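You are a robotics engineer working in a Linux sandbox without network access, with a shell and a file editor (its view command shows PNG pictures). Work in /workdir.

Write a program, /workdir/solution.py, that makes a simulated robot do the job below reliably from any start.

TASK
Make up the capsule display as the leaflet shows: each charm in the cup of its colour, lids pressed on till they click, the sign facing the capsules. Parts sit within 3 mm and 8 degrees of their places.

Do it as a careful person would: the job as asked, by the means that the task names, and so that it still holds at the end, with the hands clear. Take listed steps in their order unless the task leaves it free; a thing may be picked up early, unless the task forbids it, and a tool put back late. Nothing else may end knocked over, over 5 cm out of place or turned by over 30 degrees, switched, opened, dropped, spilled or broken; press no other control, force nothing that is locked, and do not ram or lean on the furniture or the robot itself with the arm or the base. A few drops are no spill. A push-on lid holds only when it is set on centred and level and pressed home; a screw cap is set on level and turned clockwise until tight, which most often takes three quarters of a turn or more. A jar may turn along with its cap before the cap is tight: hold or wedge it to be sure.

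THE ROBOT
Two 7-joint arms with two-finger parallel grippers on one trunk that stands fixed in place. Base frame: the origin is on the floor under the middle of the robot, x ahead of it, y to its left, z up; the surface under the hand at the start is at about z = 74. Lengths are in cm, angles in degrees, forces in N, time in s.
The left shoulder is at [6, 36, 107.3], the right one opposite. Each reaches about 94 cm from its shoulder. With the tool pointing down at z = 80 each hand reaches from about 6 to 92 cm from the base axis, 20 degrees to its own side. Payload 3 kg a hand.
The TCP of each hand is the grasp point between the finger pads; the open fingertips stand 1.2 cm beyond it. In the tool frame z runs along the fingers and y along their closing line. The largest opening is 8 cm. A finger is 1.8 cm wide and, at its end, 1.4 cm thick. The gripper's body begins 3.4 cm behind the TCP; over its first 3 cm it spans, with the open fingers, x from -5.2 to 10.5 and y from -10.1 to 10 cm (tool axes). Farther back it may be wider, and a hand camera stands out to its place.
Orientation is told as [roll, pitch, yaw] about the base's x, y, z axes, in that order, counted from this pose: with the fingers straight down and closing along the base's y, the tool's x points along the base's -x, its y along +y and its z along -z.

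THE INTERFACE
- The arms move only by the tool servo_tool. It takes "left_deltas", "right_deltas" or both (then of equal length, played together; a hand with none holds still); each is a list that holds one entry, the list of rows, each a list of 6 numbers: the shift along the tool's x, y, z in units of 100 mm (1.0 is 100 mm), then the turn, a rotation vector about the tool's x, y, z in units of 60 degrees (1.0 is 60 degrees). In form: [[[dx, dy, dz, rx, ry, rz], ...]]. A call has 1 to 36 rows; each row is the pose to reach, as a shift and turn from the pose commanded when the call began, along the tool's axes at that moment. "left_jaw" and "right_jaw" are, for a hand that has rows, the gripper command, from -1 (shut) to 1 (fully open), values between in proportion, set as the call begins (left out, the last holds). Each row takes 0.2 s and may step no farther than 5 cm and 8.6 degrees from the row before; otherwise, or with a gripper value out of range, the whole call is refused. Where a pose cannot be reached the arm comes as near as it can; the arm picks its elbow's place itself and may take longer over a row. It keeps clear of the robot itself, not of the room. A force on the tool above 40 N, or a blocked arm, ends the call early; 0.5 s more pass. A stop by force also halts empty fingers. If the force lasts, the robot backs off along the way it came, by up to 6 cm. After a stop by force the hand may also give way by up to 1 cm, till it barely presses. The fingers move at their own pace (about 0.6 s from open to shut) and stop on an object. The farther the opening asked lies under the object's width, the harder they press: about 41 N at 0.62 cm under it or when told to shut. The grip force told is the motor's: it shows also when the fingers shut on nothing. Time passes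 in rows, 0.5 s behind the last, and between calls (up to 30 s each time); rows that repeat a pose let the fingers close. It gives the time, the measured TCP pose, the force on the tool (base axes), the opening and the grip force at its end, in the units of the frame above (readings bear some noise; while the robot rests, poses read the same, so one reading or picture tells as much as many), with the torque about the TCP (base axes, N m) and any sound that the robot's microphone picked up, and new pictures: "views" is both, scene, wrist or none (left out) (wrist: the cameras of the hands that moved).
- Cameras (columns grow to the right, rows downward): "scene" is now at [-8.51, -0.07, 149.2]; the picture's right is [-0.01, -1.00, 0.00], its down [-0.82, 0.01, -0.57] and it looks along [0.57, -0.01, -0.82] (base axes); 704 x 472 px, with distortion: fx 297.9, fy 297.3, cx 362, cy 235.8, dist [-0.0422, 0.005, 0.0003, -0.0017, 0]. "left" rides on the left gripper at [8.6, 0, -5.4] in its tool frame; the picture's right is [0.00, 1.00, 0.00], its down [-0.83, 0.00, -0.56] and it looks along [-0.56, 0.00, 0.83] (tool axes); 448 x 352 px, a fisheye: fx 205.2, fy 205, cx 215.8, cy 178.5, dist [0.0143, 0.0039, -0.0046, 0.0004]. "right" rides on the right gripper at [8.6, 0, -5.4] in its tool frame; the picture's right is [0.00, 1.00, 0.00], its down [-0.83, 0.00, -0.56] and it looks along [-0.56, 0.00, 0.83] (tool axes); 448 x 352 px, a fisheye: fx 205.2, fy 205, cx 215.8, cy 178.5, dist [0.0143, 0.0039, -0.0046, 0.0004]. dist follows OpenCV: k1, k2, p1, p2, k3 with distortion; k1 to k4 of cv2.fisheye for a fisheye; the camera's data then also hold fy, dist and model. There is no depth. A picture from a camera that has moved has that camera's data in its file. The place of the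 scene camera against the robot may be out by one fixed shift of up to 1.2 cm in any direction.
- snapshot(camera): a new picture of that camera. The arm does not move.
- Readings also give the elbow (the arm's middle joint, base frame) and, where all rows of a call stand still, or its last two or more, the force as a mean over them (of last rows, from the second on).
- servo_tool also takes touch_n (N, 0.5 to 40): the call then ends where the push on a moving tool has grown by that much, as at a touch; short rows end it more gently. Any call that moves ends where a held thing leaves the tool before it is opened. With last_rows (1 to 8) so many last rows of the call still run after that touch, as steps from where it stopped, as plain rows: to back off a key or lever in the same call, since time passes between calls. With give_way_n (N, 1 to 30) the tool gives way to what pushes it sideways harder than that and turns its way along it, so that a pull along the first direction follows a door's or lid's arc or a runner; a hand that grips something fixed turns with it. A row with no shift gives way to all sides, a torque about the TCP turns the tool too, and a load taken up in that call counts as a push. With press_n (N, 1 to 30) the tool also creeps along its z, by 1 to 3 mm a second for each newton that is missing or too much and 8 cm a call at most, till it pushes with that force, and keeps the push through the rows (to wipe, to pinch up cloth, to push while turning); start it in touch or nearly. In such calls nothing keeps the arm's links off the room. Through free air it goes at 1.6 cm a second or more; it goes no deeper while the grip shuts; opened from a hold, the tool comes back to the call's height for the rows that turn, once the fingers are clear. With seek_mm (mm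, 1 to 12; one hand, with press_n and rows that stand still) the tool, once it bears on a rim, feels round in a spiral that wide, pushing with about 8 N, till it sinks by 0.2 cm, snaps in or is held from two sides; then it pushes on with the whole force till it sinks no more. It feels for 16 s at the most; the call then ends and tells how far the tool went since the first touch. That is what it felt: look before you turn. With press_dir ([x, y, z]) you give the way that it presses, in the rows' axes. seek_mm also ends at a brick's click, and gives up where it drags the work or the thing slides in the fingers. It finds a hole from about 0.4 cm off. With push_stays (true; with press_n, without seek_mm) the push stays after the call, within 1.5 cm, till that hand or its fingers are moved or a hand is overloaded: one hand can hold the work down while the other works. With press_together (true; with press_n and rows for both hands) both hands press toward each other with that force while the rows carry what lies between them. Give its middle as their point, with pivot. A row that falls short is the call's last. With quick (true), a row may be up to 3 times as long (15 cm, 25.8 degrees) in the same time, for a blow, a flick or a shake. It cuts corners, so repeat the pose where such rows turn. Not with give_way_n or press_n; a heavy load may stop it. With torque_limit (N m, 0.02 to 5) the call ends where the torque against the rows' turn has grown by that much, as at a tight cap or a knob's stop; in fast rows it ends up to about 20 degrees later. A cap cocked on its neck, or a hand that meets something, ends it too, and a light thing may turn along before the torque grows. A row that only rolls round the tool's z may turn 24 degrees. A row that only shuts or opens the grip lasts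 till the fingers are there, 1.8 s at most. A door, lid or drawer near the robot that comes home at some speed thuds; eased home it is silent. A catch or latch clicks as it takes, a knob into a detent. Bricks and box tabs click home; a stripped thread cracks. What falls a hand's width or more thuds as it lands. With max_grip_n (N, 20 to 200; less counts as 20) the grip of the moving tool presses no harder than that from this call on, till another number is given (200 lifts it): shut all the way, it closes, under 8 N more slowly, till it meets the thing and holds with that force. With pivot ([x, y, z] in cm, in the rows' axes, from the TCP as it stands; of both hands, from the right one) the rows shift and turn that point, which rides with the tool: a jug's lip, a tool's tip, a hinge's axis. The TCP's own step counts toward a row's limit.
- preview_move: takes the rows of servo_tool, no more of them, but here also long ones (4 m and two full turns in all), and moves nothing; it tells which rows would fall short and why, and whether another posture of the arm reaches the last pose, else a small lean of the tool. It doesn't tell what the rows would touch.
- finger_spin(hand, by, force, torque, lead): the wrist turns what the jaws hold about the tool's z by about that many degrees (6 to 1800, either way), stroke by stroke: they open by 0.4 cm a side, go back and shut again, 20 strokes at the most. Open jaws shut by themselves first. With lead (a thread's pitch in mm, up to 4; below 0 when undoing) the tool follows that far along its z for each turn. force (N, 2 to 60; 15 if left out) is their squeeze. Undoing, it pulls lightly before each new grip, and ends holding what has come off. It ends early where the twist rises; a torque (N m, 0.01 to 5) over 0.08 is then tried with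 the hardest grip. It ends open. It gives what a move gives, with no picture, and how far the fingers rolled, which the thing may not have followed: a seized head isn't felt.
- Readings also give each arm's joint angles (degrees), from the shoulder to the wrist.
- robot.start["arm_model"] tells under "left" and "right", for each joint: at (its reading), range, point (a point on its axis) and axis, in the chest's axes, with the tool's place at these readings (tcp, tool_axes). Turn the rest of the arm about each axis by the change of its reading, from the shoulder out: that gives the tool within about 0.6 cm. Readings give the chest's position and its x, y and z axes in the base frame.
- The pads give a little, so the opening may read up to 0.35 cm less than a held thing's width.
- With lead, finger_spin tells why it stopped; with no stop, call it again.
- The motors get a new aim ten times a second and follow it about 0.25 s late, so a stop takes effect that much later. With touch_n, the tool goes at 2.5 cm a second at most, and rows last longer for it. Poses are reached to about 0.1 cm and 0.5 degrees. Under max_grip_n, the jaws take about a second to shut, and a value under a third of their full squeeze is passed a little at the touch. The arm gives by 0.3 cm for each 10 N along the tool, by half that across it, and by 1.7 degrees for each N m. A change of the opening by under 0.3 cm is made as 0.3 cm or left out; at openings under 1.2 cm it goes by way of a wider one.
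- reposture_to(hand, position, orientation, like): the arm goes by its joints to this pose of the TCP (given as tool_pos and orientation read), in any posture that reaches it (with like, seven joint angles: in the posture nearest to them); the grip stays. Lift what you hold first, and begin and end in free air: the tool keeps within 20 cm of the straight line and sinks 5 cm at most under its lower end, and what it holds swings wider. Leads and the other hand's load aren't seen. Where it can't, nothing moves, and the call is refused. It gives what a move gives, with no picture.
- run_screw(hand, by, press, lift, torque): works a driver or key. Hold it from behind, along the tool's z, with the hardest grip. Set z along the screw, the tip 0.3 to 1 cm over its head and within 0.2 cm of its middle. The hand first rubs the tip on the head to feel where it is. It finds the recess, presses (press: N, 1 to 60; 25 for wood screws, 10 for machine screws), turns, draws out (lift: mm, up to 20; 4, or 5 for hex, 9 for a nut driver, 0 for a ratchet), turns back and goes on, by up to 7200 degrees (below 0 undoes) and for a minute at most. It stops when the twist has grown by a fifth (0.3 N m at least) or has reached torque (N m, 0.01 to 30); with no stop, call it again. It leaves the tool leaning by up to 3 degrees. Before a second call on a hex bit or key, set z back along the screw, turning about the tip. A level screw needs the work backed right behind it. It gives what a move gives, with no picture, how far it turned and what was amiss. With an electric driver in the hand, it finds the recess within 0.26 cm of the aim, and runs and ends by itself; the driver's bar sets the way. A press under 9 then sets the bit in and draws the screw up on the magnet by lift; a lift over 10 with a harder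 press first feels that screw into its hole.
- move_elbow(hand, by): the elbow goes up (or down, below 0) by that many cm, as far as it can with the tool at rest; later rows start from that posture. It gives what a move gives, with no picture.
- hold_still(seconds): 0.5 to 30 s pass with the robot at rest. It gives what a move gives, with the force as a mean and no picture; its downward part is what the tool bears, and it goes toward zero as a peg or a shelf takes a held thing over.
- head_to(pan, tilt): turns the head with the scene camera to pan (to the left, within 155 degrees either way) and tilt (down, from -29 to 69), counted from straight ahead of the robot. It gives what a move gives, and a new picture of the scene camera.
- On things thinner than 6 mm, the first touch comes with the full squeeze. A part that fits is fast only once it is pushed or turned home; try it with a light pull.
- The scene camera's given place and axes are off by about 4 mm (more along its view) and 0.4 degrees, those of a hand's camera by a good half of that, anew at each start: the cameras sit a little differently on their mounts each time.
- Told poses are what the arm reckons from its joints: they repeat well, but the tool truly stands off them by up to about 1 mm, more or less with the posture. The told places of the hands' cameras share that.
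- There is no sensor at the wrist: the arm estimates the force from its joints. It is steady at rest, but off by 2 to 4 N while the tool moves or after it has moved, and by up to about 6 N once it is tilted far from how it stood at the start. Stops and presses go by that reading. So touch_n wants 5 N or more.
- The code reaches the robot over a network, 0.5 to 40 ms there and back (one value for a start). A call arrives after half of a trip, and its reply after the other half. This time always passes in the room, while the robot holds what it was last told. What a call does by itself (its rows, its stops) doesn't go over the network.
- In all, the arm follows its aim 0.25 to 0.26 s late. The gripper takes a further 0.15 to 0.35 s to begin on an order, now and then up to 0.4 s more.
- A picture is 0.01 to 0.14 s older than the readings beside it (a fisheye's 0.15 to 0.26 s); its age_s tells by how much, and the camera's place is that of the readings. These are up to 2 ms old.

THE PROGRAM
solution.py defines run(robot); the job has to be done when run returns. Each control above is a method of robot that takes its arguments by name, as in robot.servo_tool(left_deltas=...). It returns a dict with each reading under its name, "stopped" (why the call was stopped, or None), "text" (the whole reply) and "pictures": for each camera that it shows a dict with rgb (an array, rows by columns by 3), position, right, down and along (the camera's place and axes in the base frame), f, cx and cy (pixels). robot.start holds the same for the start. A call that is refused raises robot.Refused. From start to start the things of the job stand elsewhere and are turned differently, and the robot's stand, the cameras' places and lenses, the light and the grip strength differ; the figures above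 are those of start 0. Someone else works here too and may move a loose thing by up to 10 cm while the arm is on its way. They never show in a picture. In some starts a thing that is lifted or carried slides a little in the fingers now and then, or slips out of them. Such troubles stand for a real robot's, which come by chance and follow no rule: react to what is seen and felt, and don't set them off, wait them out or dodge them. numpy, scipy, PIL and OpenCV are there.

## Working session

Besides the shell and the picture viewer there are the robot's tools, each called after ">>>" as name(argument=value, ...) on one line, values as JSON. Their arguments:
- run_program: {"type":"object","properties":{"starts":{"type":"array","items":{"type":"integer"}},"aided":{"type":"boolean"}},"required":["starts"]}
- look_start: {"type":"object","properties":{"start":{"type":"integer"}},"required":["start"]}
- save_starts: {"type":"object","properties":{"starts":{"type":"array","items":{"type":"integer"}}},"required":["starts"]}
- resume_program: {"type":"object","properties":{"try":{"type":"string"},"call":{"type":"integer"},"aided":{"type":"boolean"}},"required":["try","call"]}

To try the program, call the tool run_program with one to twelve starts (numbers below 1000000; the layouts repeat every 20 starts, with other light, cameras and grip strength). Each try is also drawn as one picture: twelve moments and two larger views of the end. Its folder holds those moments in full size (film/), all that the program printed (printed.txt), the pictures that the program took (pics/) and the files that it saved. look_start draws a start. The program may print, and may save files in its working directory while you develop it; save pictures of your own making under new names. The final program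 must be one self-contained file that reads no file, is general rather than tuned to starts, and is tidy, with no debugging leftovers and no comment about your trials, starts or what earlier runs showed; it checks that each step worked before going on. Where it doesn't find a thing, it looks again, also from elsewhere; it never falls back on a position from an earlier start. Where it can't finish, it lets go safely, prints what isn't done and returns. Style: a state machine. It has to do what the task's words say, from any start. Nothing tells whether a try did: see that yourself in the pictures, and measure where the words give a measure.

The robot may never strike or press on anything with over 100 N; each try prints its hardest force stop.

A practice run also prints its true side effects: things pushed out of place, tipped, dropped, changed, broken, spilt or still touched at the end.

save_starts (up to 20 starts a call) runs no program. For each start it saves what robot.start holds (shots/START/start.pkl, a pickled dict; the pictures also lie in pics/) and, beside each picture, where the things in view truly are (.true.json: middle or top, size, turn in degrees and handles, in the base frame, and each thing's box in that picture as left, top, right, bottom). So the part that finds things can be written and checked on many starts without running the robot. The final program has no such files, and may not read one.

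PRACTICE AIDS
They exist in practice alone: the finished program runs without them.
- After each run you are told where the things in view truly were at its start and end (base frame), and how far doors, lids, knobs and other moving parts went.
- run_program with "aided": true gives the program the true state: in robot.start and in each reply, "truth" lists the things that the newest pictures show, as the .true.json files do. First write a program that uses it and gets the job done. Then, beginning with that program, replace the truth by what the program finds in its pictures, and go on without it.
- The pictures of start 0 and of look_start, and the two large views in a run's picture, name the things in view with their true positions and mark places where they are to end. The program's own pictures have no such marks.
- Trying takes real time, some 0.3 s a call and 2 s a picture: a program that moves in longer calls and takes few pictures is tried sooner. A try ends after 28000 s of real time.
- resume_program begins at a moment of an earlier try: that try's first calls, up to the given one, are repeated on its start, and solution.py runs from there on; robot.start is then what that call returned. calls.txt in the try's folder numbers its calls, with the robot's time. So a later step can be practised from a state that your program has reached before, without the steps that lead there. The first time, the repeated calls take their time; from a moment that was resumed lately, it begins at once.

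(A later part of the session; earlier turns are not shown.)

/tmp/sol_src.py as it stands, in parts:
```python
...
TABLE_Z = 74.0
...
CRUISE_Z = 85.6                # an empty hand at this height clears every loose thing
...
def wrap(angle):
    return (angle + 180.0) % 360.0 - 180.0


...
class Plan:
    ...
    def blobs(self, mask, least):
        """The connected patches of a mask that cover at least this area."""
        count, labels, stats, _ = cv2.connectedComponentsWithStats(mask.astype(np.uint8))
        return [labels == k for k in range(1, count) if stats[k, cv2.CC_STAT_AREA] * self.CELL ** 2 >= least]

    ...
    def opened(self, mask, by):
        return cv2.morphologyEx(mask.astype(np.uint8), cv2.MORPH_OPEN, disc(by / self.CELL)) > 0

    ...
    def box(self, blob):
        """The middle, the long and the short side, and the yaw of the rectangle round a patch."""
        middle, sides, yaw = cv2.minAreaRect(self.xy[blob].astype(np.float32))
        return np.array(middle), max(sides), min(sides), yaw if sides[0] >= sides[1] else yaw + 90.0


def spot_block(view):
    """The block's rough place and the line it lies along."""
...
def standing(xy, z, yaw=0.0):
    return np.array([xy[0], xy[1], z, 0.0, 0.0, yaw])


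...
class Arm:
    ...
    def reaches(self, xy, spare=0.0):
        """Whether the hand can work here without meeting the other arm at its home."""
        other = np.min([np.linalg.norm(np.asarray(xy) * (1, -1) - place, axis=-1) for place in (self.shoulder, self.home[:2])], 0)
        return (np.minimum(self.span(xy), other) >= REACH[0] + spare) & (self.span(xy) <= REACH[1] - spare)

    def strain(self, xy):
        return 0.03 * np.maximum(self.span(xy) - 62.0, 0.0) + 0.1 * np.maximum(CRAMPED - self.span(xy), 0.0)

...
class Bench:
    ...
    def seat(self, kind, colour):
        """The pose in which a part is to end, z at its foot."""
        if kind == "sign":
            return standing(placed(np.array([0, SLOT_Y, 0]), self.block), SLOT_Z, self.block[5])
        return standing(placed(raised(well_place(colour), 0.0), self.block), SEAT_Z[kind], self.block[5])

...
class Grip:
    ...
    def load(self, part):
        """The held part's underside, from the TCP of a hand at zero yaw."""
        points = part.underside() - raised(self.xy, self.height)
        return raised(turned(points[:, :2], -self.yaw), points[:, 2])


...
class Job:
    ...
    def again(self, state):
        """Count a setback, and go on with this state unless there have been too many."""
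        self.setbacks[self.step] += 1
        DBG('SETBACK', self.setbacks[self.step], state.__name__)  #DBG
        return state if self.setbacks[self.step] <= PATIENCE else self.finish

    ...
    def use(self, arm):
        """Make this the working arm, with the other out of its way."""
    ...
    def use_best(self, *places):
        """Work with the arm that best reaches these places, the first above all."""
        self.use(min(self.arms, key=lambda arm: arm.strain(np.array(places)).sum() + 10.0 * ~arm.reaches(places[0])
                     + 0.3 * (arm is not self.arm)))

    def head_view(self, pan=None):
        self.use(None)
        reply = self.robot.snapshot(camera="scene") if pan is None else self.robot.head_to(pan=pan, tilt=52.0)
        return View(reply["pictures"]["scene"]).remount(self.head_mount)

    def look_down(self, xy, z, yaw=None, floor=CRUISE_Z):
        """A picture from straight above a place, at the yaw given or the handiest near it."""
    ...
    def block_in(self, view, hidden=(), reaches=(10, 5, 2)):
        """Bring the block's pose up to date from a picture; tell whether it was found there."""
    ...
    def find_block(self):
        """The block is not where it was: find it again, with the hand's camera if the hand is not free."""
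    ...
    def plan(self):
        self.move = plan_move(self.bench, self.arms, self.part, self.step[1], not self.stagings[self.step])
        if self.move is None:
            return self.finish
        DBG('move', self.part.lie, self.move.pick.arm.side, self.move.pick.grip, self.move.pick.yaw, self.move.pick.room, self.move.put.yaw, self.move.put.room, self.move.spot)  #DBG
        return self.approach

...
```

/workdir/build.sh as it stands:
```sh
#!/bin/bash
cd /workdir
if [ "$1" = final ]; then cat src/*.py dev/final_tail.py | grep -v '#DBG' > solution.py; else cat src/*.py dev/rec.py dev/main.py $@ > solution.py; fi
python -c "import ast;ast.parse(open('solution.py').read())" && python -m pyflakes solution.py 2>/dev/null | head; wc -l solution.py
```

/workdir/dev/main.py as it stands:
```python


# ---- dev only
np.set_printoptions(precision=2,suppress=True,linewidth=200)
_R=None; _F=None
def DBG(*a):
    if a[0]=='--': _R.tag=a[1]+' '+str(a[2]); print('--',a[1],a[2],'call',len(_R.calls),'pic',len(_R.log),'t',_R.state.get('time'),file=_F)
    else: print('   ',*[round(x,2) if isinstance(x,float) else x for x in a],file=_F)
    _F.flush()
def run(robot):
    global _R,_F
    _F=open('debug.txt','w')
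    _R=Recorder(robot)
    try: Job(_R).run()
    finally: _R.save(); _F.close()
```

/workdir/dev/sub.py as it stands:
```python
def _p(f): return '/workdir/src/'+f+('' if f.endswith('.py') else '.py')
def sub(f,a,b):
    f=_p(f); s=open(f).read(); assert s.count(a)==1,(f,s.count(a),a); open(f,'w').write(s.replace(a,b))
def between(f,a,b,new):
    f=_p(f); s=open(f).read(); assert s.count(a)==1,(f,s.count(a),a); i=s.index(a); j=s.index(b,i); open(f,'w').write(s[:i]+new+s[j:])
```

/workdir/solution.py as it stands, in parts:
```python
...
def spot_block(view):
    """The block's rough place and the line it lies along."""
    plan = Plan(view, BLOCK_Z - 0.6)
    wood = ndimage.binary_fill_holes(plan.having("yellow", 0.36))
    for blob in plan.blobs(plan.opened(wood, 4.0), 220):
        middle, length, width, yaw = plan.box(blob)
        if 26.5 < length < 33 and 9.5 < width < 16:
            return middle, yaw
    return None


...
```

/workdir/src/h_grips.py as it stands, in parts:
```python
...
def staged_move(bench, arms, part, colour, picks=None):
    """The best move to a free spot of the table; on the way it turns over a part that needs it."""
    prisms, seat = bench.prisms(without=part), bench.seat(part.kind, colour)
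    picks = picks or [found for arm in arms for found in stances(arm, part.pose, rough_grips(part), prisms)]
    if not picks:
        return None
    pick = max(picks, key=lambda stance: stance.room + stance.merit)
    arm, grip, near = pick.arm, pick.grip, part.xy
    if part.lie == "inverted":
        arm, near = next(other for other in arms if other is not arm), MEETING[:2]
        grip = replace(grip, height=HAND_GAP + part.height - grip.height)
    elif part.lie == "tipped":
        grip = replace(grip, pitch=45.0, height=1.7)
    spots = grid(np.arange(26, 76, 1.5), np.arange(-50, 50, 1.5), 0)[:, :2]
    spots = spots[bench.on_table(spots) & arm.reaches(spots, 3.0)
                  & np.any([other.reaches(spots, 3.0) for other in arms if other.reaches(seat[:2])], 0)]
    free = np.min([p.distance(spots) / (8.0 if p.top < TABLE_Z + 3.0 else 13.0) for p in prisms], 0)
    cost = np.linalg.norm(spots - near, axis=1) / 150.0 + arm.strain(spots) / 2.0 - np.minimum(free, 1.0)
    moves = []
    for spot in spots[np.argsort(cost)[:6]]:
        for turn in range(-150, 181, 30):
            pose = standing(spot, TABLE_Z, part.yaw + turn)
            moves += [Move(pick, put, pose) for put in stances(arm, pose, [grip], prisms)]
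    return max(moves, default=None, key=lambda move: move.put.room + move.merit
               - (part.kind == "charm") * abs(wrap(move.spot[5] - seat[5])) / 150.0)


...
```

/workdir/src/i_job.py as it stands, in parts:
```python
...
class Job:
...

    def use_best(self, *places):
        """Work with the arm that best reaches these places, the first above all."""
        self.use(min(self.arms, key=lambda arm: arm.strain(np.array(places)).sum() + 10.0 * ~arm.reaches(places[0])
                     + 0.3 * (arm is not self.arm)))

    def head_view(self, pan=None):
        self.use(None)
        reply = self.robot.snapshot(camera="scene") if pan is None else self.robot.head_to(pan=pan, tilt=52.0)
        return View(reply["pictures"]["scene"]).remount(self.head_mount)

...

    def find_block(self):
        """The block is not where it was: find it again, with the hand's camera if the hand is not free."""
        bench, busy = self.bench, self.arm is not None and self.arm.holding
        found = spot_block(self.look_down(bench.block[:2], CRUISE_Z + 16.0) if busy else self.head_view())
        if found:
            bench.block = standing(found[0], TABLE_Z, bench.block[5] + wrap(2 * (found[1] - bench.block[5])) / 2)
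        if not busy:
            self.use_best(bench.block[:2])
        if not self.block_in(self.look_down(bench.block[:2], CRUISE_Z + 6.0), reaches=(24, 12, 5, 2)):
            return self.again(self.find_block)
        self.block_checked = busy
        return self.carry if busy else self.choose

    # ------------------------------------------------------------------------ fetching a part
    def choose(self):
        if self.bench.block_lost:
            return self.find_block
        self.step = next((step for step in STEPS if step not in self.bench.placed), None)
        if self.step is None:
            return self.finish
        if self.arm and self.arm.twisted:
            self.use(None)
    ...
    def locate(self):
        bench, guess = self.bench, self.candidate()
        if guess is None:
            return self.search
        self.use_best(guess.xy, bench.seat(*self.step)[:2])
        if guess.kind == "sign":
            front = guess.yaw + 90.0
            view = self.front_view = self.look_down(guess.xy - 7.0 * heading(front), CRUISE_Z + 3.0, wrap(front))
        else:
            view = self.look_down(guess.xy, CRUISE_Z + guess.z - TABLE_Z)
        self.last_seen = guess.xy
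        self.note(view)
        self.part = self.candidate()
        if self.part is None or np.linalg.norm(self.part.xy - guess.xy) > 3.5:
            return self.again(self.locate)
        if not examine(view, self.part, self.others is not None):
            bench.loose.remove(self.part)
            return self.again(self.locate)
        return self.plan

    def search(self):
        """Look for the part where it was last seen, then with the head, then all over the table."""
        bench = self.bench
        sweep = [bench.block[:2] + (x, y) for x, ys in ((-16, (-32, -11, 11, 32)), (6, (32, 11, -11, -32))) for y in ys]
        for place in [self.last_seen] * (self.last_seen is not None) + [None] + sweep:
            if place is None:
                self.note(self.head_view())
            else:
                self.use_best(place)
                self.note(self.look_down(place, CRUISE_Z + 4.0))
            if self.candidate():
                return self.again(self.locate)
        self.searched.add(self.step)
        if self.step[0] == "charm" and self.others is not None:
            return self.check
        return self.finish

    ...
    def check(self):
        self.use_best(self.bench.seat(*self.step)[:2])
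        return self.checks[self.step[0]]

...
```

```bash
cd /workdir/dev; cat > ed.py <<'E'
from sub import *
between('d1_plan','''    for blob in plan.blobs(plan.opened(wood, 4.0), 220):''','''    return None


def spot_leaflets''','''    with_capsules = ndimage.binary_fill_holes(~plan.opened(~plan.opened(wood, 0.4), 2.8))
    for mask in (wood, with_capsules):
        for blob in plan.blobs(plan.opened(mask, 4.0), 220):
            middle, length, width, yaw = plan.box(blob)
            if 26.5 < length < 33 and 9.5 < width < 16:
                return middle, yaw
''')
between('i_job','''    def find_block(self):''','''    # ------------------------------------------------------------------------ fetching''','''    def find_block(self):
        """The block is not where it was: look for it from higher up, or else with the head."""
        bench, holder = self.bench, next((arm for arm in self.arms if arm.holding), None)
        self.use(holder or self.best_arm(bench.block[:2]))
        if self.block_in(self.look_down(bench.block[:2], CRUISE_Z + 6.0), reaches=(24, 12, 5, 2)):
            self.block_checked = holder is not None
            return self.carry if holder else self.choose
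        found = spot_block(self.head_view())
        if found:
            bench.block = standing(found[0], TABLE_Z, bench.block[5] + wrap(2 * (found[1] - bench.block[5])) / 2)
        self.arm = holder
        return self.again(self.find_block)

''')
between('i_job','''    def use_best(self''','''    def head_view(''','''    def best_arm(self, *places):
        """The arm that best reaches these places, the first above all."""
        return min(self.arms, key=lambda arm: arm.strain(np.array(places)).sum() + 10.0 * ~arm.reaches(places[0])
                   + 0.3 * (arm is not self.arm))

''')
sub('i_job','self.use_best(guess.xy, bench.seat(*self.step)[:2])','self.use(self.best_arm(guess.xy, bench.seat(*self.step)[:2]))')
sub('i_job','self.use_best(place)','self.use(self.best_arm(place))')
sub('i_job','self.use_best(self.bench.seat(*self.step)[:2])','self.use(self.best_arm(self.bench.seat(*self.step)[:2]))')
E
python ed.py; grep -n use_best ../src/*; cat > score.py <<'E'
import pickle,numpy as np,glob,sys
np.set_printoptions(precision=2,suppress=True,linewidth=200)
X={'heart':(-10.2,-0.09),'star':(-3.4,0.12),'dice':(3.4,0),'bear':(10.2,0.05)}
for f in sorted(glob.glob(f'/workdir/runs/{sys.argv[1]}/calls.pkl')):
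    st,C=pickle.load(open(f,'rb')); out={}; lids=set()
    for n,kw,r in C:
        T=r.get('truth') or []
        B=[t for t in T if 'block' in t['name']]
        if not B: continue
        b=B[0]; a=np.radians(b['yaw']); R=np.array([[np.cos(a),np.sin(a)],[-np.sin(a),np.cos(a)]])
        for t in T:
            w=t['name'].split()[0]; d=R@(np.array(t['centre'][:2])-b['centre'][:2]); y=(t['yaw']-b['yaw']+180)%360-180
            if 'charm' in t['name'] and w in X: out[w]=(np.linalg.norm(d-(X[w][0],-1.8+X[w][1])),y,t.get('tilt',0),t['centre'][2])
            if t['name']=='capsule sign': out['sign']=(np.linalg.norm(d-(0,3.8)),y,t.get('tilt',0),t['centre'][2])
            if t['name']=='capsule lid' and abs(d[1]+1.8)<1 and t['centre'][2]>78: out['l%d'%round((d[0]+10.2)/6.8)]=(0,0,t.get('tilt',0),t['centre'][2])
    msg=open(f.replace('calls.pkl','printed.txt')).read().strip().split('\n')[-1][:40]
    print(f.split('/')[-2],msg,*[f"|{w} {out[w][0]:.2f} {out[w][1]:.0f}° t{out[w][2]} z{out[w][3]}" for w in list(X)+['sign'] if w in out],'|lids',*[f"{v[3]}/{v[2]}" for w,v in sorted(out.items()) if w[0]=='l'])
E
python score.py '025*'; cd ..; ./build.sh
```

```text
025_start10 The display is made up. |heart 0.15 -1° t0 z76.4 |star 0.26 0° t0 z76.4 |dice 0.06 -1° t0 z76.6 |bear 0.21 -2° t0 z76.4 |sign 0.13 -1° t0 z79.6 |lids 79.0/0 78.9/0 79.0/0 78.9/0
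025_start11 Not done: green charm, pink lid, yellow  |heart 0.10 0° t0 z76.4 |star 0.10 0° t0 z76.4 |dice 0.00 0° t0 z76.6 |bear 18.52 -8° t0 z74.6 |sign 29.38 -175° t0 z78.8 |lids
025_start13 The display is made up. |heart 0.09 -1° t0 z76.4 |star 0.08 0° t0 z76.4 |dice 0.08 0° t0 z76.6 |bear 0.08 -1° t0 z76.4 |sign 0.26 0° t4 z79.6 |lids 79.0/0 79.0/0 79.0/0 79.0/0
025_start14 The display is made up. |heart 0.11 1° t0 z76.4 |star 0.10 1° t0 z76.4 |dice 0.08 -1° t0 z76.6 |bear 0.09 1° t0 z76.4 |sign 0.07 0° t0 z79.6 |lids 79.0/0 79.0/0 78.9/0 78.9/0
025_start15 The display is made up. |heart 0.18 0° t0 z76.4 |star 0.15 0° t0 z76.4 |dice 0.08 -2° t0 z76.6 |bear 0.10 -2° t0 z76.4 |sign 0.01 0° t0 z79.6 |lids 78.9/0 79.0/0 79.0/0 79.0/0
025_start16 Not done: teal sign |heart 0.17 0° t0 z76.4 |star 0.04 0° t0 z76.4 |dice 0.07 0° t0 z76.6 |bear 0.13 1° t0 z76.4 |sign 5.13 0° t70 z75.5 |lids 79.0/0 78.9/0 79.0/0 78.9/0
025_start17 The display is made up. |heart 0.11 0° t0 z76.4 |star 0.17 -1° t0 z76.4 |dice 0.03 1° t0 z76.6 |bear 0.17 -1° t0 z76.4 |sign 0.11 1° t0 z79.6 |lids 79.0/0 79.0/0 79.0/0 79.0/0
025_start19 Not done: pink charm, yellow charm, blue |heart 15.19 -178° t0 z74.6 |star 23.30 169° t0 z74.6 |dice 16.85 68° t0 z74.8 |bear 11.96 125° t0 z74.6 |sign 22.67 -19° t0 z78.8 |lids
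025_start2 The display is made up. |heart 0.14 1° t0 z76.4 |star 0.06 0° t0 z76.4 |dice 0.10 0° t0 z76.6 |bear 0.06 1° t0 z76.4 |sign 0.30 0° t4 z79.6 |lids 78.9/0 78.9/0 79.0/0 78.9/0
025_start4 The display is made up. |heart 0.20 0° t0 z76.4 |star 0.13 -2° t0 z76.4 |dice 0.14 -4° t0 z76.6 |bear 0.15 0° t0 z76.4 |sign 0.00 0° t0 z79.6 |lids 79.0/0 79.0/0 79.0/0 79.0/0
025_start5 Not done: green lid, teal sign |heart 0.09 0° t0 z76.4 |star 0.08 0° t0 z76.4 |dice 0.05 0° t0 z76.6 |bear 0.04 -2° t0 z76.4 |sign 28.75 27° t0 z78.8 |lids 79.0/0 78.9/0 79.0/0
025_start8 The display is made up. |heart 0.15 0° t0 z76.4 |star 0.06 0° t0 z76.4 |dice 0.23 -1° t0 z76.6 |bear 0.21 0° t0 z76.4 |sign 0.24 0° t3 z79.6 |lids 79.0/0 79.0/0 78.9/0 78.9/0
2008 solution.py
```

```bash
cd /workdir/dev; cat > t_sg4.py <<'E'
import pickle,numpy as np,glob,sys,re
np.set_printoptions(precision=2,suppress=True,linewidth=200)
for f in sorted(sum([glob.glob(f'/workdir/runs/{p}/calls.pkl') for p in sys.argv[1:]],[])):
    st,C=pickle.load(open(f,'rb')); txt=open(f.replace('calls.pkl','debug.txt')).read()
    m=re.findall(r"-- check_sign .* call (\d+)",txt)
    if not m: continue
    k=int(m[-1]); s=''
    for n,kw,r in C[k-4:k]:
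        T=r.get('truth') or []; h='left' if 'left_deltas' in kw else 'right'
        b=[t for t in T if 'block' in t['name']]; t=[t for t in T if t['name']=='capsule sign']
        if not(b and t): continue
        b=b[0];t=t[0]; a=np.radians(b['yaw']); R=np.array([[np.cos(a),np.sin(a)],[-np.sin(a),np.cos(a)]])
        s+=f" | hand {(R@(np.array(r[h+'_tool_pos'][:2])-b['centre'][:2]))[1]-3.8:.2f} F{(R@r[h+'_force'][:2])[1]:.0f} s {(R@(np.array(t['centre'][:2])-b['centre'][:2]))[1]-3.8:.2f} t{t['tilt']}"
    print(f.split('/')[-2][:13].ljust(12),s,re.findall(r'sign in \[(.*)\]',txt)[-1].split()[3])
E
python t_sg4.py '025*' '026*' '027*'
```

```text
025_start10   | hand -0.07 F-0 s -0.10 t0 | hand -0.07 F-0 s -0.10 t0 | hand -0.06 F-1 s -0.00 t0 | hand -0.01 F0 s -0.00 t0 0.72
025_start13   | hand 0.09 F0 s 0.10 t0 | hand 0.09 F0 s 0.10 t0 | hand 0.09 F0 s -0.20 t4 | hand 0.13 F-0 s -0.20 t4 4.47
025_start14   | hand -0.05 F-0 s -0.03 t0 | hand 0.00 F-2 s 0.06 t0 | hand 0.00 F-1 s 0.06 t0 | hand -0.06 F1 s 0.06 t0 0.4
025_start15   | hand -0.03 F1 s 0.00 t0 | hand 0.03 F-0 s 0.01 t0 | hand 0.01 F1 s 0.01 t0 | hand -0.02 F1 s 0.01 t0 0.51
025_start16   | hand 0.80 F-1 s 1.58 t11 | hand -0.03 F-2 s 1.19 t19 | hand -0.03 F-2 s 5.09 t70 | hand -0.01 F-1 s 5.09 t70 20.36
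025_start17   | hand 0.03 F-0 s 0.02 t0 | hand 0.05 F-1 s 0.01 t0 | hand 0.04 F0 s -0.08 t0 | hand 0.00 F-1 s -0.08 t0 -0.36
025_start2    | hand 0.04 F1 s 0.00 t0 | hand 0.02 F2 s 0.00 t0 | hand 0.03 F0 s 0.30 t4 | hand 0.02 F-1 s 0.30 t4 -3.42
025_start4    | hand -0.01 F-3 s -0.00 t0 | hand 0.07 F-5 s 0.10 t0 | hand 0.05 F-3 s -0.00 t0 | hand 0.01 F-3 s -0.00 t0 0.49
025_start8    | hand 0.01 F-1 s -0.00 t0 | hand 0.05 F-3 s 0.10 t1 | hand 0.02 F-1 s -0.20 t2 | hand 0.02 F0 s -0.20 t3 2.99
026_start0    | hand 0.02 F-2 s -0.00 t0 | hand 0.05 F-2 s -0.00 t0 | hand 0.06 F-2 s -0.00 t0 | hand 0.03 F-1 s -0.00 t0 0.05
026_start1    | hand 0.12 F-0 s 0.10 t0 | hand 0.15 F-2 s 0.10 t1 | hand 0.13 F0 s -0.20 t3 | hand 0.10 F0 s -0.20 t3 3.08
026_start12   | hand 0.07 F-1 s -0.00 t0 | hand 0.07 F-2 s -0.00 t0 | hand 0.07 F-2 s -0.00 t0 | hand -0.00 F-2 s -0.00 t0 -0.01
026_start18   | hand -0.07 F0 s 0.01 t0 | hand -0.03 F-1 s 0.01 t0 | hand -0.05 F0 s 0.01 t0 | hand -0.09 F1 s 0.01 t0 0.98
026_start3    | hand -0.03 F3 s 0.01 t0 | hand 0.05 F1 s 0.11 t0 | hand 0.04 F4 s -0.11 t2 | hand -0.00 F1 s -0.11 t2 1.72
026_start6    | hand 0.04 F1 s 0.04 t0 | hand 0.05 F1 s 0.04 t0 | hand 0.06 F-0 s 0.04 t0 | hand 0.13 F0 s 0.04 t0 0.64
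026_start7    | hand 0.04 F0 s -0.00 t1 | hand 0.09 F-2 s 0.10 t1 | hand 0.08 F-0 s -0.00 t0 | hand 0.01 F1 s -0.00 t0 0.24
026_start9    | hand -0.04 F1 s -0.00 t0 | hand -0.00 F-0 s -0.00 t0 | hand -0.02 F2 s -0.00 t0 | hand -0.04 F0 s -0.00 t0 0.14
027_start0    | hand 0.05 F-2 s -0.00 t1 | hand 0.09 F-3 s -0.00 t1 | hand 0.07 F-0 s -0.00 t0 | hand 0.04 F-1 s -0.00 t0 0.05
027_start1    | hand 0.11 F-0 s 0.00 t0 | hand 0.14 F-1 s 0.10 t0 | hand 0.16 F-0 s 0.00 t0 | hand 0.09 F0 s 0.00 t0 0.18
027_start12   | hand -0.05 F-1 s -0.10 t0 | hand 0.02 F-4 s -0.00 t0 | hand -0.01 F-2 s -0.00 t0 | hand 0.01 F-2 s -0.00 t0 0.02
027_start16   | hand -0.02 F-1 s 0.00 t0 | hand -0.04 F1 s 0.00 t0 | hand -0.02 F-1 s 0.00 t0 | hand 0.05 F-1 s 0.00 t0 0.38
027_start6    | hand 0.03 F1 s -0.03 t0 | hand -0.00 F3 s -0.03 t1 | hand 0.02 F1 s 0.06 t0 | hand 0.04 F-0 s 0.06 t0 0.8
027_start7    | hand 0.00 F0 s -0.00 t2 | hand 0.03 F-3 s -0.00 t2 | hand 0.01 F-0 s -0.00 t0 | hand -0.04 F0 s -0.00 t0 0.27
```

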